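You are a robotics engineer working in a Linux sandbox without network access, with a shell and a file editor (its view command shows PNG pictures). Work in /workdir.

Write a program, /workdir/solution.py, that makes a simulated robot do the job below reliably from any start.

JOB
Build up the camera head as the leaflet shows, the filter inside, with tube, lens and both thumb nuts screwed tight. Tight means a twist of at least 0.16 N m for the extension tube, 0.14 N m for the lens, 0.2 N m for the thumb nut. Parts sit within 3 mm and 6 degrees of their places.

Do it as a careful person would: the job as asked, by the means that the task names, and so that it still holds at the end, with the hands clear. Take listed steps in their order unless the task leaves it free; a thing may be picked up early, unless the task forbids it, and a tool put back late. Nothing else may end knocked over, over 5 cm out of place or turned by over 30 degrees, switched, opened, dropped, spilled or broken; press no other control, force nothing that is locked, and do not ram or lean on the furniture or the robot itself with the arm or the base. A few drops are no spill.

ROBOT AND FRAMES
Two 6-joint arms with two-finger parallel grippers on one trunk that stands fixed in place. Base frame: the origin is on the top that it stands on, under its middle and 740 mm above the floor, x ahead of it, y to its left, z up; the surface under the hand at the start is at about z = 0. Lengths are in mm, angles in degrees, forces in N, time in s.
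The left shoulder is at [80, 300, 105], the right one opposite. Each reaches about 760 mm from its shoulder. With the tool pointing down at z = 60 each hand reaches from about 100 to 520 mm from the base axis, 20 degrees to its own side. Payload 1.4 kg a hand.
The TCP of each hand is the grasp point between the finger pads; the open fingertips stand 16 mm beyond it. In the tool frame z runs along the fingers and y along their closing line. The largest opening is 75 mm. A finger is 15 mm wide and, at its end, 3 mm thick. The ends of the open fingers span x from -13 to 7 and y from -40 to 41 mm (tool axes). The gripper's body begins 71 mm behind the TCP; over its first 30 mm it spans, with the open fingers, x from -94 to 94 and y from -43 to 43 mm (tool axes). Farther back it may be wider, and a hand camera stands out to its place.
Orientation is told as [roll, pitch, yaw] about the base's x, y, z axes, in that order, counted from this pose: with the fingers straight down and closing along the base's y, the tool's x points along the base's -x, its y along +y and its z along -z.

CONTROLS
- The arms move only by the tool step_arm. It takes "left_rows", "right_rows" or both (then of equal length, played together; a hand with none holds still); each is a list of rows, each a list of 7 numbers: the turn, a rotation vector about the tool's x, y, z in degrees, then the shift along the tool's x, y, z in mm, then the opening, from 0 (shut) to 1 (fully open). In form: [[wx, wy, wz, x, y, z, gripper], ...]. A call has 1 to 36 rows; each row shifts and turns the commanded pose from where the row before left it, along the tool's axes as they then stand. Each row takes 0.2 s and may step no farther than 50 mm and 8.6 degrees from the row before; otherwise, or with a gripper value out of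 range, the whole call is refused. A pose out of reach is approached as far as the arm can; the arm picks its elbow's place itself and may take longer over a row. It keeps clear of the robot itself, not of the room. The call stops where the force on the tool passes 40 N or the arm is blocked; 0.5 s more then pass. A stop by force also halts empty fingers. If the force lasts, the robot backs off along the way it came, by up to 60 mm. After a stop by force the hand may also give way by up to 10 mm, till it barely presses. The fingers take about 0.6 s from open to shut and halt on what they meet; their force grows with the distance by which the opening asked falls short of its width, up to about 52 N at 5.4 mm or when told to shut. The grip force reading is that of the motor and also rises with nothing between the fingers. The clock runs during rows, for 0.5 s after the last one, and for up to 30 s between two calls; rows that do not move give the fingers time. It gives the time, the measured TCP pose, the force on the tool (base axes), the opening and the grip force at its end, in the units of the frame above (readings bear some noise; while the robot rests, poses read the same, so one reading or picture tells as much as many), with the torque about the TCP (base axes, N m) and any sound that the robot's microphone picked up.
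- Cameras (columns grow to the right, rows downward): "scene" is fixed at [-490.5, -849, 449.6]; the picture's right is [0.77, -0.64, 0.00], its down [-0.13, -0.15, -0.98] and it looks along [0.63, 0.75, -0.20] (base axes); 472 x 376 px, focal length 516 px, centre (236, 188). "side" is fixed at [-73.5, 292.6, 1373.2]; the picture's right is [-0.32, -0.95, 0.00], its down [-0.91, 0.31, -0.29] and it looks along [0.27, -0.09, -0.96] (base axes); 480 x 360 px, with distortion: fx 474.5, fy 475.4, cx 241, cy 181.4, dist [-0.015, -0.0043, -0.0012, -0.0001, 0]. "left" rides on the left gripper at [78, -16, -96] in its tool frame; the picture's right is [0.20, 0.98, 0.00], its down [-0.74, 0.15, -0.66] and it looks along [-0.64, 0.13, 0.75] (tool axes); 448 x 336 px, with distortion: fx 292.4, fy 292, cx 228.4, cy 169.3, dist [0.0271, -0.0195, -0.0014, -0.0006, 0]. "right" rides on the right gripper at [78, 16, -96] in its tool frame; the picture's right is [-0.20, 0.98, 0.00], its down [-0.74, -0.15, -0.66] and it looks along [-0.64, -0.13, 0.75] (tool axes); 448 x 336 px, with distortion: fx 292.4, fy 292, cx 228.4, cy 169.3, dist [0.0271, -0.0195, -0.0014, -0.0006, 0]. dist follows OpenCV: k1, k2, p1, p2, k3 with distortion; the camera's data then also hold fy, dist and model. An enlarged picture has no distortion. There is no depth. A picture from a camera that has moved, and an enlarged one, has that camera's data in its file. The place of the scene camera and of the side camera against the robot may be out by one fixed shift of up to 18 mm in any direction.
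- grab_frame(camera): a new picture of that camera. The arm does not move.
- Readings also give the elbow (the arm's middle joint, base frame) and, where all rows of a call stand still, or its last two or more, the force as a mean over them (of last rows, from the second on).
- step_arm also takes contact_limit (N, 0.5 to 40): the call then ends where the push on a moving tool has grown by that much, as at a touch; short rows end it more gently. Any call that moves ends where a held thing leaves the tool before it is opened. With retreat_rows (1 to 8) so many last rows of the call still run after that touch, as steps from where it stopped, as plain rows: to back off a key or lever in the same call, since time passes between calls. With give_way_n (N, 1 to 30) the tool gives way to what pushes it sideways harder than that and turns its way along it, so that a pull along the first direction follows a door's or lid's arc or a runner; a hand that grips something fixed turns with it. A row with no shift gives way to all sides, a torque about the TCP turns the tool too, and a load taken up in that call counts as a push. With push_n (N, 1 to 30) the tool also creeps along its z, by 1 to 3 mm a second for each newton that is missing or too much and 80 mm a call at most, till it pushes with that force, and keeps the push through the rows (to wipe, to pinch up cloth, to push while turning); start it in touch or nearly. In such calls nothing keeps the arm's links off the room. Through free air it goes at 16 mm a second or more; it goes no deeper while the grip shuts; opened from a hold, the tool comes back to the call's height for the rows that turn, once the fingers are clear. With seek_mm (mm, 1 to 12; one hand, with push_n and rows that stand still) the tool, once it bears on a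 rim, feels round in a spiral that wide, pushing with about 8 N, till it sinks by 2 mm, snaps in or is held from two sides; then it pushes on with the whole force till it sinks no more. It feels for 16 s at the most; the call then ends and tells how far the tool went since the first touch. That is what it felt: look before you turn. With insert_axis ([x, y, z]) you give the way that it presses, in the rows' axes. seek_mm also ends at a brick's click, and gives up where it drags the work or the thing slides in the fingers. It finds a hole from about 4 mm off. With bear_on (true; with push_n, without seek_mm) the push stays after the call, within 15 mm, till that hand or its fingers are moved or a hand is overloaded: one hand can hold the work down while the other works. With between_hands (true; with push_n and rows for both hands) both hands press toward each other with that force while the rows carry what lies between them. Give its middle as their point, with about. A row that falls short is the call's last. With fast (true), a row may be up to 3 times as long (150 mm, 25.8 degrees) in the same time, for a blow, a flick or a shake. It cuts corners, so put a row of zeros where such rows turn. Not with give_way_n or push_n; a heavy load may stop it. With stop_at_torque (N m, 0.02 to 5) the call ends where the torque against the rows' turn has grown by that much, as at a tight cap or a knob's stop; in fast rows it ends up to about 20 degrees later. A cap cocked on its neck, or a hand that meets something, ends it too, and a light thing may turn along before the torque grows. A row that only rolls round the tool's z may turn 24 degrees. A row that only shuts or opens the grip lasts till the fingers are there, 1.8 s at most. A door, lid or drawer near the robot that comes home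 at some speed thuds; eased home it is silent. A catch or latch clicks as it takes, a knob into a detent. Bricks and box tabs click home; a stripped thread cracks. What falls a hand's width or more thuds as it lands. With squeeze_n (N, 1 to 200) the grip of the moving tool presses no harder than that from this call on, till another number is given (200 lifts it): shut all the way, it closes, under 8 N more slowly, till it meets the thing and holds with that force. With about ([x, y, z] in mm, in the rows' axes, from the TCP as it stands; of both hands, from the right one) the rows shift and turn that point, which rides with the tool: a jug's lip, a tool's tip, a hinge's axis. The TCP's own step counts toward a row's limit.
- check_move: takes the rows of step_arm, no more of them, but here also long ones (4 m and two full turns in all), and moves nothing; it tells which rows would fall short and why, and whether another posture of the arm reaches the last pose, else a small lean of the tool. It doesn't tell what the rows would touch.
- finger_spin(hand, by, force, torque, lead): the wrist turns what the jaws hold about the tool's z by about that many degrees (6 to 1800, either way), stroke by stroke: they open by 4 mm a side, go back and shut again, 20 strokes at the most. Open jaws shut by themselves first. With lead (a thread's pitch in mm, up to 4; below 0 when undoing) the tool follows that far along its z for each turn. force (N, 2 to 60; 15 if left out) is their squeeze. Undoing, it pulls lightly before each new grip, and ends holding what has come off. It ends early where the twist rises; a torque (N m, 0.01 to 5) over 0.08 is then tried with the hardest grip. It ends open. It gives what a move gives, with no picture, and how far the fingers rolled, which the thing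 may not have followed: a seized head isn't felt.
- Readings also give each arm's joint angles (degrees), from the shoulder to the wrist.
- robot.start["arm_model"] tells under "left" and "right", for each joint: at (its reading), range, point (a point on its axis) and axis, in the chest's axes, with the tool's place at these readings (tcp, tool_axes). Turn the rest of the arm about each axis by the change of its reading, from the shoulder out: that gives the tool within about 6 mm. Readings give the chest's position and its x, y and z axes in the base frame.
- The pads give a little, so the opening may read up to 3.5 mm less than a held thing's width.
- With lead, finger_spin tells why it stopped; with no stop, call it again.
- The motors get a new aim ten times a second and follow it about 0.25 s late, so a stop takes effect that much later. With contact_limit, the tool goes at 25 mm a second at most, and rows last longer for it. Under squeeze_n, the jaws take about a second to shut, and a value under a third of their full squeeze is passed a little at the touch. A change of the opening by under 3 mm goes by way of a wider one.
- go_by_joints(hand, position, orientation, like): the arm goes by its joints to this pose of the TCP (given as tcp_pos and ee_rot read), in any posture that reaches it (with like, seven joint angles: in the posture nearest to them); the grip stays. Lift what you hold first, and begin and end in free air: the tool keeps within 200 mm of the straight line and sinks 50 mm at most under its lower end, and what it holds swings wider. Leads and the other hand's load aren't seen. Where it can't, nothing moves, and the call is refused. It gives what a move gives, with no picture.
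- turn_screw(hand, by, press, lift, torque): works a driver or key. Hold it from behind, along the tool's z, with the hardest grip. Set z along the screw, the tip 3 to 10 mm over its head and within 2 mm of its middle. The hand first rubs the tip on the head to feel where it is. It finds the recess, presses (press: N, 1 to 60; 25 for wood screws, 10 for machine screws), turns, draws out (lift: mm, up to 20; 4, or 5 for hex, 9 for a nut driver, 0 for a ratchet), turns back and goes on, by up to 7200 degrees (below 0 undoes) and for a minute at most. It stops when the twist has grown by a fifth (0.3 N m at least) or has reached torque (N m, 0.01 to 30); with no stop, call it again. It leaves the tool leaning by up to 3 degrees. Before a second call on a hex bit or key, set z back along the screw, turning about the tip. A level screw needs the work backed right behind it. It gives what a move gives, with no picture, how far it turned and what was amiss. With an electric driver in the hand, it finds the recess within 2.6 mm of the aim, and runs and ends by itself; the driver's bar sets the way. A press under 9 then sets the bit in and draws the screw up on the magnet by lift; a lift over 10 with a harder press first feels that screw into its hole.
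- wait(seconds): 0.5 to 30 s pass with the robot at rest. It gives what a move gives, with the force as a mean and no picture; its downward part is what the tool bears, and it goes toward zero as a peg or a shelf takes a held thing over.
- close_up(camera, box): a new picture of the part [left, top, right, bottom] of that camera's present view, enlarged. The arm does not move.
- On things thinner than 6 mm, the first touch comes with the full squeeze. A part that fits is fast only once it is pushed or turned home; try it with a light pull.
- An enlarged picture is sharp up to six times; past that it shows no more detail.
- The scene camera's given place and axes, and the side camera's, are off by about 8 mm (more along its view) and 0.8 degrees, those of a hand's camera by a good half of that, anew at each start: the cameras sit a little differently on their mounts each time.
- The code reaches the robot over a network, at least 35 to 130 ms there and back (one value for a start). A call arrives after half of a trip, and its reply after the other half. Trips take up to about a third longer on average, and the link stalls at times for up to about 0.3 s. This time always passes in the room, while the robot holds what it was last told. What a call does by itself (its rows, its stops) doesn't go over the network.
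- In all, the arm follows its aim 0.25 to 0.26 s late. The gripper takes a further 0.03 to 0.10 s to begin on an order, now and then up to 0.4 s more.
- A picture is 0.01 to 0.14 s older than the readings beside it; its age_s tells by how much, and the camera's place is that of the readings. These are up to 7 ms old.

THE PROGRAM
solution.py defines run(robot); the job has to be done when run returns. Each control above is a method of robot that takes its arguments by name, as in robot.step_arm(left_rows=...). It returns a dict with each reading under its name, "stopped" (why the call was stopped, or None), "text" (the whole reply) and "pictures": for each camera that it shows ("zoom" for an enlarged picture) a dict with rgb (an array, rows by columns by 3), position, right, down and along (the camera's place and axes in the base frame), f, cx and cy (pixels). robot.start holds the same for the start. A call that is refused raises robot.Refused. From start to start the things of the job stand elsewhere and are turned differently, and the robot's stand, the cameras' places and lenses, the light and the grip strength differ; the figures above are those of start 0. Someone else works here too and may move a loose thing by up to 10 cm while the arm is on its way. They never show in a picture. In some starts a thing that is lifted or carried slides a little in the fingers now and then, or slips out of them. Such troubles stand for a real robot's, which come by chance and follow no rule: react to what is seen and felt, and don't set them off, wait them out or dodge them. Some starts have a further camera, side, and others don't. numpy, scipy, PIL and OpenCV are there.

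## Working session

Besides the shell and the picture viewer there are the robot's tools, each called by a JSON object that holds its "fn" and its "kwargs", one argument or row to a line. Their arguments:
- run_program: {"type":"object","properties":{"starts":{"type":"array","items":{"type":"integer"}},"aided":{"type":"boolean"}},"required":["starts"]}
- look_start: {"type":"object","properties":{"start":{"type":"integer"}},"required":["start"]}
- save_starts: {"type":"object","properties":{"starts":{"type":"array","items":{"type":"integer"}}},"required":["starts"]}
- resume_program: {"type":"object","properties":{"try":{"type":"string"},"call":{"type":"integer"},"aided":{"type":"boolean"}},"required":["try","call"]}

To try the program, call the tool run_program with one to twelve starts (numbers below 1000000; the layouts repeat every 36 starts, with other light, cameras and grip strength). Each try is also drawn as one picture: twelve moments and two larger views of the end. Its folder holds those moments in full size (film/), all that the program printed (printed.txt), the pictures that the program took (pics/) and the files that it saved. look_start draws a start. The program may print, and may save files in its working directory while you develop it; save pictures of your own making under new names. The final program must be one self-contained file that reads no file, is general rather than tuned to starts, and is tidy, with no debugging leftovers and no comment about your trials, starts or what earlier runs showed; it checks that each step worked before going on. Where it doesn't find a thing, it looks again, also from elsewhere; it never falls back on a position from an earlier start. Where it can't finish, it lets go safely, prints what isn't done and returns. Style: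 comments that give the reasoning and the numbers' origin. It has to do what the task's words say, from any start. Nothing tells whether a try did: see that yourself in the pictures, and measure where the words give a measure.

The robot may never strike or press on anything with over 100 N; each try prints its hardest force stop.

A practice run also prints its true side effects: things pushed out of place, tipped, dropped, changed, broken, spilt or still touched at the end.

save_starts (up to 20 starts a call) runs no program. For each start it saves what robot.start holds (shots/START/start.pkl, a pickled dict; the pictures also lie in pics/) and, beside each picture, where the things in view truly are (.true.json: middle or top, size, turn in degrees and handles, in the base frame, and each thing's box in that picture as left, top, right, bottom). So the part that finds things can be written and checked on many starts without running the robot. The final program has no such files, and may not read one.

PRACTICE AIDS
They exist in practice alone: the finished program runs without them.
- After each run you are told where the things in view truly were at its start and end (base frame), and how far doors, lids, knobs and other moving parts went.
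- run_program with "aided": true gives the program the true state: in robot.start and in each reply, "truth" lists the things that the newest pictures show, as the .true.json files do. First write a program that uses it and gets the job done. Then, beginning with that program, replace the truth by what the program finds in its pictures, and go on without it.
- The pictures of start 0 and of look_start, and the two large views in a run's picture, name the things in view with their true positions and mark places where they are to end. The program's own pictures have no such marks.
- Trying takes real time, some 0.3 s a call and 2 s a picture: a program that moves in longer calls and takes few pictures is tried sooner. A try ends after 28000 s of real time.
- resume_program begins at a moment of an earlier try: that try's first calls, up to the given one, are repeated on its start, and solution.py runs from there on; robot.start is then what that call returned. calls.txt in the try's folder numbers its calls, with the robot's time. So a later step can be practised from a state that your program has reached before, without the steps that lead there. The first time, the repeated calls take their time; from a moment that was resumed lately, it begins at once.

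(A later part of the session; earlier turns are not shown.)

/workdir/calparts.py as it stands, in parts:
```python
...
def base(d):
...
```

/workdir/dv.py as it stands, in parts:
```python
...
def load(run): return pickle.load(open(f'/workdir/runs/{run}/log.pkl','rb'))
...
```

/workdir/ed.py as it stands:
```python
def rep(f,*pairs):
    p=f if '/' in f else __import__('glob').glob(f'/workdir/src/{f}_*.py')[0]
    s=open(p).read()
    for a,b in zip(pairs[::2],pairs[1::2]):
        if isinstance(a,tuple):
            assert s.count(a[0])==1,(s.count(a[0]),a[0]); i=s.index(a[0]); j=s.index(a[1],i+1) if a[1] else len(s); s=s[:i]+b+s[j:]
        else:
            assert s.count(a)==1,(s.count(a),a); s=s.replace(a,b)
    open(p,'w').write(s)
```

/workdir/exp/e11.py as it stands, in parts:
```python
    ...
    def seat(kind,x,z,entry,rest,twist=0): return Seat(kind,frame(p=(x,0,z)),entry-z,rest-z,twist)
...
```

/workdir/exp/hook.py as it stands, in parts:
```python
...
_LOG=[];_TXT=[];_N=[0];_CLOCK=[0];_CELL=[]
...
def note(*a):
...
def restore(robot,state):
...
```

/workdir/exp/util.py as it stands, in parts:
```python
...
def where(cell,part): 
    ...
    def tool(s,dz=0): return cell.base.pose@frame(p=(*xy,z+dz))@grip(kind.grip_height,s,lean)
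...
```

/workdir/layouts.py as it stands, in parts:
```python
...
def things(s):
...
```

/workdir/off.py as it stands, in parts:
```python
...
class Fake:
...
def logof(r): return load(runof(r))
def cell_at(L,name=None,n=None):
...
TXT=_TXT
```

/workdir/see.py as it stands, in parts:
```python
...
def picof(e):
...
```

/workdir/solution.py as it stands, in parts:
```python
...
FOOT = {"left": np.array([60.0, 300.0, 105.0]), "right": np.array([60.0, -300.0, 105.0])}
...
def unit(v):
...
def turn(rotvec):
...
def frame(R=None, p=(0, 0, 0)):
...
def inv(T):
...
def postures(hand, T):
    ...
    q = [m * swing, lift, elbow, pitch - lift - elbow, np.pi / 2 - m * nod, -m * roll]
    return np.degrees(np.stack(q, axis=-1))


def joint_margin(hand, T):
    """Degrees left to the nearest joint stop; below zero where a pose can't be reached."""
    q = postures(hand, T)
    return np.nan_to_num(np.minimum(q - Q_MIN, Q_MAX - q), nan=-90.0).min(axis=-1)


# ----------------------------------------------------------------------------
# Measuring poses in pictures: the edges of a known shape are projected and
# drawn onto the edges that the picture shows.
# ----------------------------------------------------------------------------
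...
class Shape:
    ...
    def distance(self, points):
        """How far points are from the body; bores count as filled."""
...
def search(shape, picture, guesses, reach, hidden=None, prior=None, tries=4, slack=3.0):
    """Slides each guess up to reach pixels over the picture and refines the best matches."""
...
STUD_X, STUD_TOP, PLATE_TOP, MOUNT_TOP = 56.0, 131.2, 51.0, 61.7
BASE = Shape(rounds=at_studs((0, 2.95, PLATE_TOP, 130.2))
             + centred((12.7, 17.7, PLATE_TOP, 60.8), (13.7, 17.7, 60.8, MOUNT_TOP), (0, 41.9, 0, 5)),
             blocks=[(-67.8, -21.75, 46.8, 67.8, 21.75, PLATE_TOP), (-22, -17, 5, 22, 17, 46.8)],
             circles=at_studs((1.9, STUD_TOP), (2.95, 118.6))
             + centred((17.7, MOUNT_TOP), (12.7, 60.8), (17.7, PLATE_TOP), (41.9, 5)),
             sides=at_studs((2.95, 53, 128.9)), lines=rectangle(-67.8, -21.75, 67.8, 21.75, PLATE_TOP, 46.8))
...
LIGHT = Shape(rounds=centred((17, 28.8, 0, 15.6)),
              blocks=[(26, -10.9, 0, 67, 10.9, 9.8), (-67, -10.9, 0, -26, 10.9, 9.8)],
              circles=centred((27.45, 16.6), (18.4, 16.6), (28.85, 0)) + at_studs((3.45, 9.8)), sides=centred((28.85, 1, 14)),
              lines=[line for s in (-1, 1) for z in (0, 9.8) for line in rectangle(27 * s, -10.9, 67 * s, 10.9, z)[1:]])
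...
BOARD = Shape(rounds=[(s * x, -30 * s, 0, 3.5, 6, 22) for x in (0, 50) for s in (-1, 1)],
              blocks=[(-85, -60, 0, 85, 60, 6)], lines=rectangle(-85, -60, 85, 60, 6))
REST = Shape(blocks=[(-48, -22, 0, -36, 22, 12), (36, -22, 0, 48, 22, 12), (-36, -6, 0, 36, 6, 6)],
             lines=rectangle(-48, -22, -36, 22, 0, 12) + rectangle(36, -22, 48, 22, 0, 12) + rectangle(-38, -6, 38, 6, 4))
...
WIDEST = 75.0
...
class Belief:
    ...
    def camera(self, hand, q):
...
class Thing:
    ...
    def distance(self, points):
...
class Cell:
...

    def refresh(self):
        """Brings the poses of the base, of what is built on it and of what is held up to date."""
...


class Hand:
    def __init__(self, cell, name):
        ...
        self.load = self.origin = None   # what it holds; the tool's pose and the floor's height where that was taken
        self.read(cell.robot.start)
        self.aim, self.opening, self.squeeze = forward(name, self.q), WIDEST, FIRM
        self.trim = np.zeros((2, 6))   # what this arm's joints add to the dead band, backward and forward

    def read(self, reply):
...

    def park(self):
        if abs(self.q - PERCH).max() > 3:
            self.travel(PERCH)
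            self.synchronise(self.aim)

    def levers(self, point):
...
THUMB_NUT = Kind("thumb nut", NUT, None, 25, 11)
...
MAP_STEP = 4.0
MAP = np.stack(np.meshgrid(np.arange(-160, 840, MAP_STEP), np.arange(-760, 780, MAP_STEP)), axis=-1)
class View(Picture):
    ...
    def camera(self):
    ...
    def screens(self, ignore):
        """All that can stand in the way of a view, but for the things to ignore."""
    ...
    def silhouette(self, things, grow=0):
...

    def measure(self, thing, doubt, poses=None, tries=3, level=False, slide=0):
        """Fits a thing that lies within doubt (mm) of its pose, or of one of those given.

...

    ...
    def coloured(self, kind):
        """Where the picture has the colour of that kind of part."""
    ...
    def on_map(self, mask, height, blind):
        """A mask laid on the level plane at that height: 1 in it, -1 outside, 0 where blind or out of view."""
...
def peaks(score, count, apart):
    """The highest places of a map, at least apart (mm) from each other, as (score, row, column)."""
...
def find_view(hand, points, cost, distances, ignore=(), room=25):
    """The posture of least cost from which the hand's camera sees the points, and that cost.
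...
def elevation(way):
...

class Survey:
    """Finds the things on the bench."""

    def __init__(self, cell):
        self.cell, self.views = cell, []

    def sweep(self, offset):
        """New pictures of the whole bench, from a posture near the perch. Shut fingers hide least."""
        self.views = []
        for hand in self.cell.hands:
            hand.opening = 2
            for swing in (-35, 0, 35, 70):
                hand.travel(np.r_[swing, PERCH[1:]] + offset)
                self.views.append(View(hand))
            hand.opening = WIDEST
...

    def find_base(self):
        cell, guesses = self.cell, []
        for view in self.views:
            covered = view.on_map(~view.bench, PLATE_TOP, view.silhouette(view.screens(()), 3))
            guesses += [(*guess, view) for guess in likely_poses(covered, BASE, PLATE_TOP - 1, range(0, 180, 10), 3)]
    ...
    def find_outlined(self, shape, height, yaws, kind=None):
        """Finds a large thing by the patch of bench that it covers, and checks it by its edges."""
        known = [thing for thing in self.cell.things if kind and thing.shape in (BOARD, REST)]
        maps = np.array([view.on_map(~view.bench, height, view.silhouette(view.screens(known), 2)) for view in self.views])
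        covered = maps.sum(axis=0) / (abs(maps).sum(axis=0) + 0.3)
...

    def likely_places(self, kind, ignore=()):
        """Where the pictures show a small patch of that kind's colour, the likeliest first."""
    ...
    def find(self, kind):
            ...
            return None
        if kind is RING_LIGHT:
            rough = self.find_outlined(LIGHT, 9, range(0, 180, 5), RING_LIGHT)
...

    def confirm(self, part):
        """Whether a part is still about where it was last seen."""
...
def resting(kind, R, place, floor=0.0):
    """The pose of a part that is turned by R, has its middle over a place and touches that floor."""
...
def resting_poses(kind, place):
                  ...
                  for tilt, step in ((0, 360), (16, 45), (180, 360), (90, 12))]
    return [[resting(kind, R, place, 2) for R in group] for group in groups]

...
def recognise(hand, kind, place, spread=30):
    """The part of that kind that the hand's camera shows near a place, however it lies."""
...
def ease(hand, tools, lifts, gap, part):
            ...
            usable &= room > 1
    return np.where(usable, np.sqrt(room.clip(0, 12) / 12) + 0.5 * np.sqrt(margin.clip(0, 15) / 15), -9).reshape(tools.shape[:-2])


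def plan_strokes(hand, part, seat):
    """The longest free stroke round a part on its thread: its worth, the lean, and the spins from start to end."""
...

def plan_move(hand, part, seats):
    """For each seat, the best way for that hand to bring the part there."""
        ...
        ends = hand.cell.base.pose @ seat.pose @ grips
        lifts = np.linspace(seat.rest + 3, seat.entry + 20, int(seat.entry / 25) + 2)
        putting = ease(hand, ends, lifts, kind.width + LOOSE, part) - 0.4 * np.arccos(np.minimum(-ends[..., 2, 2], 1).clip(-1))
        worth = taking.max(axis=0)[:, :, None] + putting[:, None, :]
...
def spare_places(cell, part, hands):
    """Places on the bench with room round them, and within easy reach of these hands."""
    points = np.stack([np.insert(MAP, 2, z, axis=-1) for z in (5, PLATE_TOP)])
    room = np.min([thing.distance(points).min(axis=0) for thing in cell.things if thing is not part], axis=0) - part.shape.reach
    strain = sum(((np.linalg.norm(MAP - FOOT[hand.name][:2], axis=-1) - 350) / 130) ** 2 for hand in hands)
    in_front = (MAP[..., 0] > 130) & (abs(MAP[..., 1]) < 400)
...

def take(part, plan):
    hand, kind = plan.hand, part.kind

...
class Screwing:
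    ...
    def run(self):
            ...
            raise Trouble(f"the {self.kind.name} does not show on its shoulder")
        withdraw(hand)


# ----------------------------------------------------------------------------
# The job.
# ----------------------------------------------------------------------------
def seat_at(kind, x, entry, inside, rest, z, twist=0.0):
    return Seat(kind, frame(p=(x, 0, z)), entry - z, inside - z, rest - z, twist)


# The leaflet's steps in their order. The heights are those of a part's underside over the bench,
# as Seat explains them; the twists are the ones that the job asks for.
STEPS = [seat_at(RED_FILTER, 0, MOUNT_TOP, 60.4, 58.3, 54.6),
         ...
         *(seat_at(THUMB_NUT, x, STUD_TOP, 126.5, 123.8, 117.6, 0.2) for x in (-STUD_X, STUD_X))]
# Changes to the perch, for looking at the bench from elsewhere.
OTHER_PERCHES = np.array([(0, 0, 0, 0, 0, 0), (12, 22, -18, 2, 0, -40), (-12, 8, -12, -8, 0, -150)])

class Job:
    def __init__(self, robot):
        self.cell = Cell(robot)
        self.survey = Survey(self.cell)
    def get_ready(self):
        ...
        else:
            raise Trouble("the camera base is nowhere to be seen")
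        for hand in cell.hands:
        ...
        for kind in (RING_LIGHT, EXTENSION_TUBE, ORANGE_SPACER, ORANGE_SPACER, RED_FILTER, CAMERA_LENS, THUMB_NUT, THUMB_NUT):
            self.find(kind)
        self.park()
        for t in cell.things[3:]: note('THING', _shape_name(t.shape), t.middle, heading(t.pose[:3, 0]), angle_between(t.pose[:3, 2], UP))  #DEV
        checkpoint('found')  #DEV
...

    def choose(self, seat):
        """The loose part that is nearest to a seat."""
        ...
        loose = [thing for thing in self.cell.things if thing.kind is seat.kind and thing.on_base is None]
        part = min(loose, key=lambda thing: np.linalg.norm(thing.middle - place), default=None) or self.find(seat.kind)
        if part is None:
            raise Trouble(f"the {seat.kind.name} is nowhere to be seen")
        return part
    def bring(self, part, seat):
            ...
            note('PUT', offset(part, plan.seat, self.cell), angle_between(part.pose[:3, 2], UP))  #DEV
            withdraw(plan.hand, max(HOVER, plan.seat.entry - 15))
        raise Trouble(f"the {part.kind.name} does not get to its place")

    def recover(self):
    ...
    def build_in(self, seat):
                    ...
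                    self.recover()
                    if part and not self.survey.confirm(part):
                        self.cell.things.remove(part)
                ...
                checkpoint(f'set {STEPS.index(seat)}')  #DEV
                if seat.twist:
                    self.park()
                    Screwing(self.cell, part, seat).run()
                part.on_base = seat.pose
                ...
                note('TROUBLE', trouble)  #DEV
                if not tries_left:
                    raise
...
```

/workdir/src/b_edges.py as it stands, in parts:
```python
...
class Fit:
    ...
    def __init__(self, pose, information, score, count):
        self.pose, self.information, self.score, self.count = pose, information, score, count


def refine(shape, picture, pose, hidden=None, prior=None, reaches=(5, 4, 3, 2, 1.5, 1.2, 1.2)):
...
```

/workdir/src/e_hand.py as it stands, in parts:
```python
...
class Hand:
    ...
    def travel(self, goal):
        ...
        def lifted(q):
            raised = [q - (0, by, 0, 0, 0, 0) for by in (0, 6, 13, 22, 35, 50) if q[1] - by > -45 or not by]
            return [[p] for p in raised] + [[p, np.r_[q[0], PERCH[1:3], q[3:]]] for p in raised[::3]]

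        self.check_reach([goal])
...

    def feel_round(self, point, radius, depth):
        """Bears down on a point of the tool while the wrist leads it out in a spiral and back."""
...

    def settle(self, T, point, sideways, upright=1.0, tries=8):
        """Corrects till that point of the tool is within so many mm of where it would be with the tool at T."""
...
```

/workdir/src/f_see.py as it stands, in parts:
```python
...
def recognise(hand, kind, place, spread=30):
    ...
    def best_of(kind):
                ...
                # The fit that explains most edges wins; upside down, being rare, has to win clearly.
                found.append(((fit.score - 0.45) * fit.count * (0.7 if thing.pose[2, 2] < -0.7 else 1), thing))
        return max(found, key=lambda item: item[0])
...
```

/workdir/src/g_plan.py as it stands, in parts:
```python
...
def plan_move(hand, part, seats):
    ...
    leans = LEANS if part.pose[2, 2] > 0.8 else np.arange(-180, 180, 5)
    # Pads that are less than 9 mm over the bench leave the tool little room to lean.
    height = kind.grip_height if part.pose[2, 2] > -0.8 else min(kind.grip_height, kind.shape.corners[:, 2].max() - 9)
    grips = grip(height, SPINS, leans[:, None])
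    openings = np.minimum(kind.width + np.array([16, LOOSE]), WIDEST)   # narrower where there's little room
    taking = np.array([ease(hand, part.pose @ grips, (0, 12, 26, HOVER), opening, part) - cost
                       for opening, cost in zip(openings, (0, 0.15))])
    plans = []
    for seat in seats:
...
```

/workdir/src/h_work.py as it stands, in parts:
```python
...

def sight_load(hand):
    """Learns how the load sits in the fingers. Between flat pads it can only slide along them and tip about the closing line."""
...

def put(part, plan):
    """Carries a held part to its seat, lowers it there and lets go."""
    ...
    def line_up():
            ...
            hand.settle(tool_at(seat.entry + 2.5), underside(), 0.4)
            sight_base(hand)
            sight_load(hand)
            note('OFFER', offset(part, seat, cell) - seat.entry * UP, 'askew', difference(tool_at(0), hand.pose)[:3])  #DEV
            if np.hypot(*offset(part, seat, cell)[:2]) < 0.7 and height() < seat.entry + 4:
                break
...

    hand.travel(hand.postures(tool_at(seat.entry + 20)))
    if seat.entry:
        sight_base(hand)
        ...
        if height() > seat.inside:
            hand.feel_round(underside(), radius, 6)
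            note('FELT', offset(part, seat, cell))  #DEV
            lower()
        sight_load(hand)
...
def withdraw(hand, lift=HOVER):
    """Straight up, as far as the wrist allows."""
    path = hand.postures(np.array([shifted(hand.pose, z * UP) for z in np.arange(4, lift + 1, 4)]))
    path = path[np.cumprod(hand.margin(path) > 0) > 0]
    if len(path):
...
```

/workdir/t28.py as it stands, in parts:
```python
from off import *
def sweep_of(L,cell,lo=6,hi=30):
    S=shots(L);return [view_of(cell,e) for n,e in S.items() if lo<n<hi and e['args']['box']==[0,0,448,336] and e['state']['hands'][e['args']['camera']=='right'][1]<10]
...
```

```bash
cd /workdir && python3 - <<'E'
from ed import rep
rep('h',('def sight_load(hand):','def put(part, plan):'),'''def sight_load(hand, tipped=False):
    """Learns how the load sits in the fingers. With tipped, it may have swung far since it was last seen.

    Between flat pads it can only slide along them and tip about the closing line.
    """
    part, belief, found = hand.load, hand.belief, []
    before, doubt = belief.pose("held"), 8 if tipped else 3
    view = View(hand, apply(part.pose, part.shape.corners), doubt + 2)
    for tip in range(-48, 49, 12) if tipped else [0]:
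        poses = [hand.pose @ turned_about(before, about(1, tip + more), PAD) for more in (0, -4, 4)]
        fit = view.measure(part, doubt, poses)
        held = belief.pose((hand.name, "mount")) @ fit.pose
        between = abs(apply(held, part.shape.middle)[1]) < 3.5 and abs(held[1, 2]) < np.sin(np.radians(5))
        if between and convincing(view, part.kind, fit):
            found.append((fit.merit * (1 - abs(tip) / 300), held))
    if not found:
        if tipped:
            raise Trouble(f"the {part.kind.name} does not show in the fingers")
        return sight_load(hand, True)
    held = max(found, key=lambda item: item[0])[1]
    note('held moved', difference(unspun(held, before), before))  #DEV
    belief.restart("held", held if part.kind is RING_LIGHT else unspun(held, before), [0] * 6)
    hand.cell.refresh()


''',
'''        sight_base(hand)
    sight_load(hand)
    for radius in (3.5, 4.5, 5.5):
''','''        sight_base(hand)
    sight_load(hand, tipped=True)
    for _ in range(3):
''',
'''            hand.feel_round(underside(), radius, 6)
            note('FELT', offset(part, seat, cell))  #DEV
''','''            feel_round()
''',
'''    hand.travel(hand.postures(tool_at(seat.entry + 20)))
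''','''    def feel_round():
        """Slides the part to and fro over the middle of its seat, each time another way and farther, till it sinks."""
        for k in range(14):
            goal = (cell.base.pose @ seat.pose)[:3, 3] + about(2, 150 * k)[:, 0] * (0.5 + 0.12 * k) * (k > 0)
            hand.inch(underside(), np.r_[(goal - part.pose[:3, 3])[:2], -3], learning=0)
            note('FELT', offset(part, seat, cell))  #DEV
            if height() < seat.inside:
                break

    hand.travel(hand.postures(tool_at(seat.entry + 20)))
''',
'''    path = hand.postures(np.array([shifted(hand.pose, z * UP) for z in np.arange(4, lift + 1, 4)]))
''','''    path = hand.postures(np.array([shifted(hand.pose, z * UP) for z in np.arange(4, max(lift, 4) + 1, 4)]))
''')
rep('b','''        self.pose, self.information, self.score, self.count = pose, information, score, count
''','''        self.pose, self.information, self.score, self.count = pose, information, score, count
        self.merit = (score - 0.45) * count   # how many edge points it explains beyond chance
''')
rep('f','found.append(((fit.score - 0.45) * fit.count * (0.7','found.append((fit.merit * (0.7')
rep('e',('    def feel_round(self','    def settle('),'',
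'''            return [[p] for p in raised] + [[p, np.r_[q[0], PERCH[1:3], q[3:]]] for p in raised[::3]]
''','''            plumb = [self.postures(shifted(self.belief.tool(self.name, q), z * UP)) for z in (40, 90)]
            plumb = [p for p in plumb if self.margin(p) > 0]
            return [[p] for p in raised + plumb] + [[p, np.r_[q[0], PERCH[1:3], q[3:]]] for p in raised[::3] + plumb[-1:]]
''')
rep('g',('    # Pads that are less than 9 mm','    grips = grip(height'),'''    height = kind.grip_height
    if part.pose[2, 2] < -0.8:   # pads that are less than 9 mm over the bench leave the tool little room to lean
        height = min(height, kind.shape.corners[:, 2].max() - 9)
    elif part.pose[2, 2] < 0.8:   # held far from its middle, a lying part would droop
        height = min(height, kind.shape.middle[2] + 2)
''')
E
cat > t29.py <<'E'
from off import *
for r in sys.argv[1:]:
    L=logof(r);prev=None;out=[]
    for e in L:
        if e['call']!='close_up': continue
        st=e['state']['hands'][e['args']['camera']=='right']
        if st[4] is None: prev=None;continue
        if prev is None and e['fits'] and e['fits'][0][0]!='BASE':
            prev=1;cell=restore(Fake(),e['state']);h=cell.hands[e['args']['camera']=='right'];cell.robot.next=picof(e);_LOG=sys.modules['off']._LOG;_LOG.append({});t=time.time()
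            old=cell.belief.pose((h.name,'mount'))@e['fits'][0][1]
            try: sight_load(h,True);d=difference(unspun(cell.belief.pose('held'),old),old);out.append(f'{h.load.kind.name[:4]} {np.linalg.norm(d[:3]):.1f}/{np.linalg.norm(d[3:]):.1f} {time.time()-t:.0f}s')
            except Trouble: out.append(h.load.kind.name+' FAIL')
    print(r,' | '.join(out),flush=True)
print(TXT[-12:])
E
python3 t29.py 021_start108 021_start109 021_start118 021_start119 021_start115 | cut -c1-1400
```

```text
021_start108 filt 0.0/0.0 2s | exte 0.0/0.0 2s | lens 0.0/0.0 3s | spac 0.0/0.0 2s | spac 0.0/0.0 2s | ring 0.0/0.0 3s | thum 0.0/0.0 2s | thum 0.0/0.0 2s
021_start109 filt 0.0/0.0 2s | exte 0.0/0.0 2s | lens 0.0/0.0 3s | spac 0.1/0.0 2s | spac 0.0/0.0 1s | ring 0.0/0.0 3s | thum 0.0/0.0 2s | thum 0.0/0.0 2s
021_start118 filt 0.0/0.0 3s | filt 0.0/0.0 2s | exte 0.0/0.0 2s | lens 0.0/0.0 2s | spac 0.0/0.0 1s | spac 0.0/0.0 2s | ring 0.0/0.0 3s | thum 0.0/0.0 2s
021_start119 filt 0.0/0.0 2s | exte 0.0/0.0 2s | lens 0.0/0.0 2s | spac 0.0/0.0 1s | spac 0.0/0.0 1s | ring 0.0/0.0 3s | thum 0.0/0.0 2s | thum 0.0/0.0 2s
021_start115 filt 0.0/0.0 2s | exte 0.0/0.0 2s | lens 0.0/0.0 3s | spac 0.0/0.0 1s | spac 22.3/21.6 2s
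['[0 0s]    fit 0 right SPACER 0.52 90 at [ 359.9 -115.7  156.8] tilt 37.85 moved [-10.9 -12.6   3.6]', '[0 0s] held moved [ 0.4   1.92 -0.19  2.31 -0.74 -0.65]', '[0 0s]    fit 0 left SPACER 0.40 102 at [352.5  -5.2 144. ] tilt 27.70 moved [-15.9 -15.3  -8.9]', '[0 0s]    fit 0 left SPACER 0.76 149 at [368.8  -3.1 154.5] tilt 13.33 moved [  0.4 -13.2   1.6]', '[0 0s]    fit 0 left SPACER 0.76 150 at [368.8  -3.1 154.5] tilt 13.31 moved [  0.4 -13.2   1.6]', '[0 0s]    fit 0 left SPACER 0.76 150 at [368.7  -3.1 154.5] tilt 13.36 moved [  0.4 -13.2   1.7]', '[0 0s]    fit 0 left SPACER 0.65 144 at [377.3   4.9 151.3] tilt 9.85 moved [ 8.9 -5.2 -1.5]', '[0 0s]    fit 0 left SPACER 0.93 146 at [388.4  17.5 157.3] tilt 22.81 moved [20.1  7.4  4.5]', '[0 0s]    fit 0 left SPACER 0.94 146 at [388.4  17.5 157.3] tilt 22.80 moved [20.1  7.4  4.5]', '[0 0s]    fit 0 left SPACER 0.93 146 at [388.4  17.5 157.3] tilt 22.81 moved [20.1  7.4  4.5]', '[0 0s]    fit 0 left SPACER 0.33 126 at [402.9  29.8 165.4] tilt 47.02 moved [34.5 19.7 12.5]', '[0 0s] held moved [-0.21 22.81 -0.21 18.27 -0.04 11.96]']
```

```bash
cd /workdir && python3 - <<'E'
from ed import rep
rep('g','''def plan_move(hand, part, seats):''','''def ease_at(hand, part, seat, ends):
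    """How well the hand can lower a part to its seat, for each of the tool's poses there. Upright is best."""
    lifts = np.linspace(seat.rest + 3, seat.entry + 20, int(seat.entry / 25) + 2)
    return ease(hand, ends, lifts, part.kind.width + LOOSE, part) - 0.4 * np.arccos(np.clip(-ends[..., 2, 2], -1, 1))


def plan_move(hand, part, seats):''',
('        lifts = np.linspace(seat.rest + 3, seat.entry + 20, int(seat.entry / 25) + 2)\n        putting','        if kind is RING_LIGHT:'),
'''        worth = taking.max(axis=0)[:, :, None] + ease_at(hand, part, seat, ends)[:, None, :]
''',
('    return np.where(usable, np.sqrt','def plan_strokes'),'''    worth = np.sqrt(room.clip(0, 12) / 12) + 0.5 * np.sqrt(margin.clip(0, 15) / 15)
    for tool in hand.shunned:
        alike = np.einsum("nij,ij->n", flat[:, :3, :3], tool[:3, :3]) > 1 + 2 * np.cos(np.radians(25))
        worth -= 0.2 * (alike & (np.linalg.norm(flat[:, :3, 3] - tool[:3, 3], axis=1) < 30))
    return np.where(usable, worth, -9).reshape(tools.shape[:-2])


''')
rep('e','''        self.read(cell.robot.start)
''','''        self.shunned = []                # poses of the tool at which the present step has gone wrong
        self.read(cell.robot.start)
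''',
'''    def refresh(self):''','''    def park(self):
        for hand in sorted(self.hands, key=lambda hand: -hand.pose[2, 3]):
            hand.park()

    def refresh(self):''')
rep('h','''    sight_load(hand, tipped=True)
''','''    sight_load(hand, tipped=True)
    if ease_at(hand, part, seat, tool_at(0)) < -1:   # it has shifted in the fingers: come from another side
        spins = np.array([0, 180]) if part.kind is RING_LIGHT else SPINS
        ends = cell.base.pose @ seat.pose @ frame(about(2, spins)) @ inv(belief.pose("held"))
        worth = ease_at(hand, part, seat, ends)
        note('SHIFTED', worth.max())  #DEV
        if worth.max() < -1:
            raise Trouble(f"the {part.kind.name} has shifted too far in the fingers")
        plan.end = ends[worth.argmax()]
        hand.travel(hand.postures(tool_at(seat.entry + 20)))
''')
rep('f',('class Survey:','    def sweep'),'''class Survey:
    """Finds the things on the bench."""

    def __init__(self, cell):
        self.cell, self.views = cell, []
        self.close_looks = []   # the places that were looked at closely, each with the way to the camera

''',
'''        self.views = []
        for hand in self.cell.hands:
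''','''        self.views = []
        self.cell.park()
        for hand in self.cell.hands:
''',
'''        known = [thing for thing in self.cell.things if kind and thing.shape in (BOARD, REST)]
''','''        known = self.things_of(BOARD, REST) if kind else []
''',
'''    def find_base(self):''','''    def things_of(self, *shapes):
        return [thing for thing in self.cell.things if thing.shape in shapes]

    def find_base(self):''',
('    def likely_places(self','    def confirm('),'''    def likely_places(self, kind):
        """Where the pictures show a patch like that kind of part: on the bench, then on the base's plate."""
        if kind is RING_LIGHT:
            rough = self.find_outlined(LIGHT, 9, range(0, 180, 5), RING_LIGHT)
            return [np.r_[rough.middle[:2], LIGHT.middle[2]]] if rough else []
        bare = np.array([view.on_map(view.bench, 0, False) for view in self.views]).max(axis=0) > 0.5
        bench = cv2.morphologyEx(bare.astype(np.uint8), cv2.MORPH_CLOSE, np.ones((61, 61), np.uint8)) * IN_REACH
        plate = (room_on_map([self.cell.base], PLATE_TOP - 2) < 0) & (room_on_map([self.cell.base], PLATE_TOP + 9) > 7)
        size, places = max(kind.width / 3, 6) / MAP_STEP, []
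        for area, floor, under, count in ((bench, 0, BOARD, 4), (plate, PLATE_TOP, BASE, 1)):
            height, ignore = floor + kind.shape.middle[2], self.things_of(under)
            maps = np.array([view.on_map(view.coloured(kind), height, view.blind(ignore)) for view in self.views])
            share = maps.clip(0, 1).sum(axis=0) / (abs(maps).sum(axis=0) + 0.5)
            score = area * (cv2.GaussianBlur(share, (0, 0), size) - 1.3 * cv2.GaussianBlur(share, (0, 0), 10))
            places += [np.r_[MAP[row, column], height] for value, row, column in peaks(score, count, 32) if value > 0.05]
        return places

    def hidden_places(self):
        """Patches of bench that would hold a small part and that no picture shows, those near the base first."""
        maps = [view.on_map(view.bench, 8, view.blind(self.things_of(BOARD, REST))) for view in self.views]
        hidden = (abs(np.array(maps)).max(axis=0) < 0.5) & (room_on_map(self.cell.things, 16) > 3) & IN_REACH
        share = cv2.GaussianBlur(hidden.astype(np.float32), (0, 0), 8 / MAP_STEP)
        score = np.where(share > 0.4, share - np.linalg.norm(MAP - self.cell.base.middle[:2], axis=-1) / 300, -9)
        return [np.r_[MAP[row, column], 8] for value, row, column in peaks(score, 6, 90) if value > -9]

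    def approach(self, place, ignore=()):
        """Brings a hand's camera to where it sees a place closely, from another side than before, and gives that hand."""
        def cost(_, way):
            before = sum(way @ other > 0.85 for seen, other in self.close_looks if np.linalg.norm(seen - place) < 30)
            return abs(elevation(way) - 52) / 15 + before

        points = place + np.array(list(product((-12, 12), (-12, 12), (-3, 8))))
        for hand in sorted(self.cell.hands, key=lambda hand: np.linalg.norm(place - FOOT[hand.name])):
            hand.other.park()
            q, _ = find_view(hand, points, cost, (220, 280, 350), [*ignore, *self.things_of(BOARD, REST)])
            if q is not None:
                hand.opening = WIDEST
                hand.travel(q)
                self.close_looks.append((place, unit(hand.belief.camera(hand.name, q)[:3, 3] - place)))
                return hand
        return None

    def look_about(self):
        """Takes ever more pictures, and yields whenever there are new ones; with the number of the sweep."""
        for number, offset in enumerate(OTHER_PERCHES):
            if number or not self.views:
                self.sweep(offset)
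            yield number
            for place in self.hidden_places():
                hand = self.approach(place)
                note('BEHIND', place, hand and hand.name)  #DEV
                if hand:
                    self.views.append(View(hand))
                    yield number

    def find(self, kind):
        """One more loose part of that kind. Each place that the pictures suggest is looked at closely, once a sweep."""
        checked = [[] for _ in OTHER_PERCHES]
        for number in self.look_about():
            for place in self.likely_places(kind):
                if all(np.linalg.norm(place - other) > 20 for other in checked[number]):
                    checked[number].append(place)
                    hand = self.approach(place)
                    note('CHECK', kind.name, place, hand and hand.name)  #DEV
                    part = hand and recognise(hand, kind, place)
                    if part:
                        self.cell.things.append(part)
                        return part
        return None

''',
'''    def measure(self, thing,''','''    def blind(self, ignore=()):
        """Where the known things, but for those to ignore, cover the picture."""
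        return self.silhouette(self.screens(ignore), 3)

    def measure(self, thing,''',
'view.silhouette(view.screens(()), 3)','view.blind()',
'resting(kind, R, place, 2)','resting(kind, R, place, place[2] - kind.shape.middle[2] + 2)',
'''axis=-1)


class View(Picture):''','''axis=-1)
IN_REACH = (np.min([np.linalg.norm(MAP - foot[:2], axis=-1) for foot in FOOT.values()], axis=0) < 660) & (MAP[..., 0] > -80)
# Changes to the perch, for looking at the bench from elsewhere.
OTHER_PERCHES = np.array([(0, 0, 0, 0, 0, 0), (12, 22, -18, 2, 0, -40), (-12, 8, -12, -8, 0, -150)])


def room_on_map(things, height):
    """How far each point of the map is from these things, at that height."""
    return np.min([thing.distance(np.insert(MAP, 2, height, axis=-1)) for thing in things], axis=0)


class View(Picture):''')
rep('g',('    points = np.stack([np.insert(MAP','    strain ='),'''    others = [thing for thing in cell.things if thing is not part]
    room = np.minimum(room_on_map(others, 5), room_on_map(others, PLATE_TOP)) - part.shape.reach
''')
rep('i',('# Changes to the perch','\n\nclass Job'),'',
('    def park(self):','    def choose('),'',
'''            self.find(kind)
        self.park()
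''','''            if not survey.find(kind):
                print(f"A {kind.name} is not to be seen yet; it will be looked for again in its turn.")
        cell.park()
''','or self.find(seat.kind)','or self.survey.find(seat.kind)',
'''raise Trouble(f"the {seat.kind.name} is nowhere to be seen")''','''raise Missing(f"the {seat.kind.name} is nowhere to be seen")''',
'raise Trouble("the camera base is nowhere','raise Missing("the camera base is nowhere',
'''            self.park()
            plan = plan_next''','''            self.cell.park()
            plan = plan_next''',
'''            take(part, plan)
''','''            plan.hand.shunned += [part.pose @ plan.grip, plan.end]   # should this go wrong, the next try differs
            take(part, plan)
''',
'''            withdraw(plan.hand, max(HOVER, plan.seat.entry - 15))
''','''            withdraw(plan.hand, max(HOVER, plan.seat.entry - 15))
            del plan.hand.shunned[-2:]
''',
'''                withdraw(hand)
        self.park()
''','''                withdraw(hand)
        self.cell.park()

    def look_again(self, part, seat):
        """Whether a part is where it was last seen or, if that was over its seat, has sunk there."""
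        if self.survey.confirm(part):
            return True
        if np.hypot(*offset(part, seat, self.cell)[:2]) < 15:
            part.pose = shifted(self.cell.base.pose @ seat.pose, seat.rest * UP)
            return self.survey.confirm(part)
        return False
''',
'if part and not self.survey.confirm(part):','if part and not self.look_again(part, seat):',
'''                if seat.twist:
                    self.park()
''','''                for hand in self.cell.hands:
                    hand.shunned.clear()
                if seat.twist:
                    self.cell.park()
''',
'if not tries_left:','if not tries_left or isinstance(trouble, Missing):',
'class Job:','''class Missing(Trouble):
    """A thing was not found in a full search."""


class Job:''')
E
cat > t30.py <<'E'
from t28 import *
for r in sys.argv[1:]:
    L=logof(r);cell=cell_at(L,'mapped');cell.unmapped.clear();sv=Survey(cell);sv.views=sweep_of(L,cell)
    for h in cell.hands: h.q=PERCH
    t=time.time();print(r,cell.base.middle[:2].round(),'hidden',[p[:2].tolist() for p in sv.hidden_places()],round(time.time()-t,1))
    print('   nut',[p.round().tolist() for p in sv.likely_places(THUMB_NUT)])
E
python3 t30.py 021_start118 021_start114 021_start108; python3 build.py exp/none.py; python3 -m pyflakes solution.py 2>/dev/null | head
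```

```text
021_start118 [366. -48.] hidden [[404.0, -48.0], [316.0, -52.0], [464.0, -164.0], [528.0, -84.0], [532.0, 4.0], [520.0, -232.0]] 0.2
   nut [[228.0, -68.0, 7.0], [316.0, -176.0, 7.0], [284.0, -340.0, 7.0], [440.0, 140.0, 7.0]]
021_start114 [315.   2.] hidden [[352.0, 4.0], [264.0, 0.0], [508.0, -28.0], [512.0, 60.0], [512.0, 184.0], [504.0, -116.0]] 0.1
   nut [[348.0, 140.0, 7.0], [304.0, -248.0, 7.0], [420.0, -196.0, 7.0], [420.0, -20.0, 7.0]]
021_start108 [374. 112.] hidden [[412.0, 112.0], [324.0, 116.0], [552.0, 184.0], [552.0, 92.0], [544.0, 4.0], [536.0, -84.0]] 0.2
   nut [[304.0, 68.0, 7.0], [240.0, 40.0, 7.0], [396.0, -16.0, 7.0], [496.0, 176.0, 7.0]]
1913 lines
```

```bash
cd /workdir && python3 - <<'E'
from ed import rep
rep('f','(room_on_map(self.cell.things, 16) > 3)','(room_on_map(self.cell.things, 20) > 12)','peaks(score, 6, 90)','peaks(score, 6, 70)')
E
cat >> t30.py <<'E'
    for p in sv.hidden_places():
        pts=p+np.array(list(product((-12, 12), (-12, 12), (-3, 8))));o=[]
        for h in cell.hands:
            t=time.time();q,c=find_view(h,pts,lambda q,w:abs(elevation(w)-52)/15,(220,280,350),sv.things_of(BOARD,REST))
            o.append((None if q is None else (cell.belief.camera(h.name,q)[:3,3]-p).round(),round(time.time()-t,1)))
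        print('    ',p,o)
E
python3 t30.py 021_start118 021_start114 021_start108; python3 build.py exp/none.py
```

```text
021_start118 [366. -48.] hidden [[412.0, -48.0], [328.0, -48.0], [376.0, -108.0], [372.0, 8.0], [464.0, -164.0], [520.0, -124.0]] 0.2
   nut [[228.0, -68.0, 7.0], [316.0, -176.0, 7.0], [284.0, -340.0, 7.0], [440.0, 140.0, 7.0]]
     [412. -48.   8.] [(array([-37., 164., 226.]), 0.0), (array([ -65., -154.,  227.]), 0.0)]
     [328. -48.   8.] [(array([-105.,  -85.,  176.]), 0.0), (array([-135.,   10.,  176.]), 0.0)]
     [ 376. -108.    8.] [(array([-206.,  -37.,  188.]), 0.1), (array([-143.,  -98.,  223.]), 0.0)]
     [372.   8.   8.] [(array([-33., 128., 178.]), 0.0), (array([-151.,   52.,  154.]), 0.1)]
     [ 464. -164.    8.] [(array([-123.,   74.,  169.]), 0.0), (array([-119.,   66.,  176.]), 0.0)]
     [ 520. -124.    8.] [(array([-121.,   66.,  174.]), 0.0), (array([-121.,   61.,  176.]), 0.0)]
021_start114 [315.   2.] hidden [[356.0, -36.0], [344.0, 48.0], [276.0, 4.0], [504.0, -28.0], [508.0, 56.0], [508.0, 188.0]] 0.1
   nut [[348.0, 140.0, 7.0], [304.0, -248.0, 7.0], [420.0, -196.0, 7.0], [420.0, -20.0, 7.0]]
     [356. -36.   8.] [(array([-29., 165., 227.]), 0.0), (array([ -39., -132.,  174.]), 0.0)]
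     [344.  48.   8.] [(array([-42., 132., 174.]), 0.0), (array([ 75., -64., 199.]), 0.2)]
     [276.   4.   8.] [(array([-135.,   14.,  176.]), 0.0), (array([-133.,  -17.,  177.]), 0.0)]
     [504. -28.   8.] [(array([-133.,  -27.,  176.]), 0.0), (array([-129.,   37.,  177.]), 0.0)]
     [508.  56.   8.] [(array([-128.,  -45.,  176.]), 0.0), (array([-132.,   21.,  177.]), 0.0)]
     [508. 188.   8.] [(array([-113.,  -76.,  176.]), 0.0), (array([-116.,  -76.,  174.]), 0.0)]
021_start108 [374. 112.] hidden [[420.0, 112.0], [396.0, 176.0], [336.0, 112.0], [380.0, 56.0], [552.0, 192.0], [548.0, 112.0]] 0.1
   nut [[304.0, 68.0, 7.0], [240.0, 40.0, 7.0], [396.0, -16.0, 7.0], [496.0, 176.0, 7.0]]
     [420. 112.   8.] [(array([-51., 155., 230.]), 0.1), (array([ -27., -163.,  228.]), 0.0)]
     [396. 176.   8.] [(array([-86., 108., 174.]), 0.0), (array([-230.,    1.,  162.]), 0.1)]
     [336. 112.   8.] [(array([-131.,  -32.,  176.]), 0.0), (array([-134.,  -18.,  176.]), 0.0)]
     [380.  56.   8.] [(array([ -76., -125.,  167.]), 0.0), (array([ -85., -110.,  173.]), 0.0)]
     [552. 192.   8.] [(array([-110.,  -78.,  176.]), 0.0), (array([-119.,  -68.,  175.]), 0.0)]
     [548. 112.   8.] [(array([-120.,  -61.,  176.]), 0.0), (array([-124.,  -58.,  175.]), 0.0)]
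1913 lines
```

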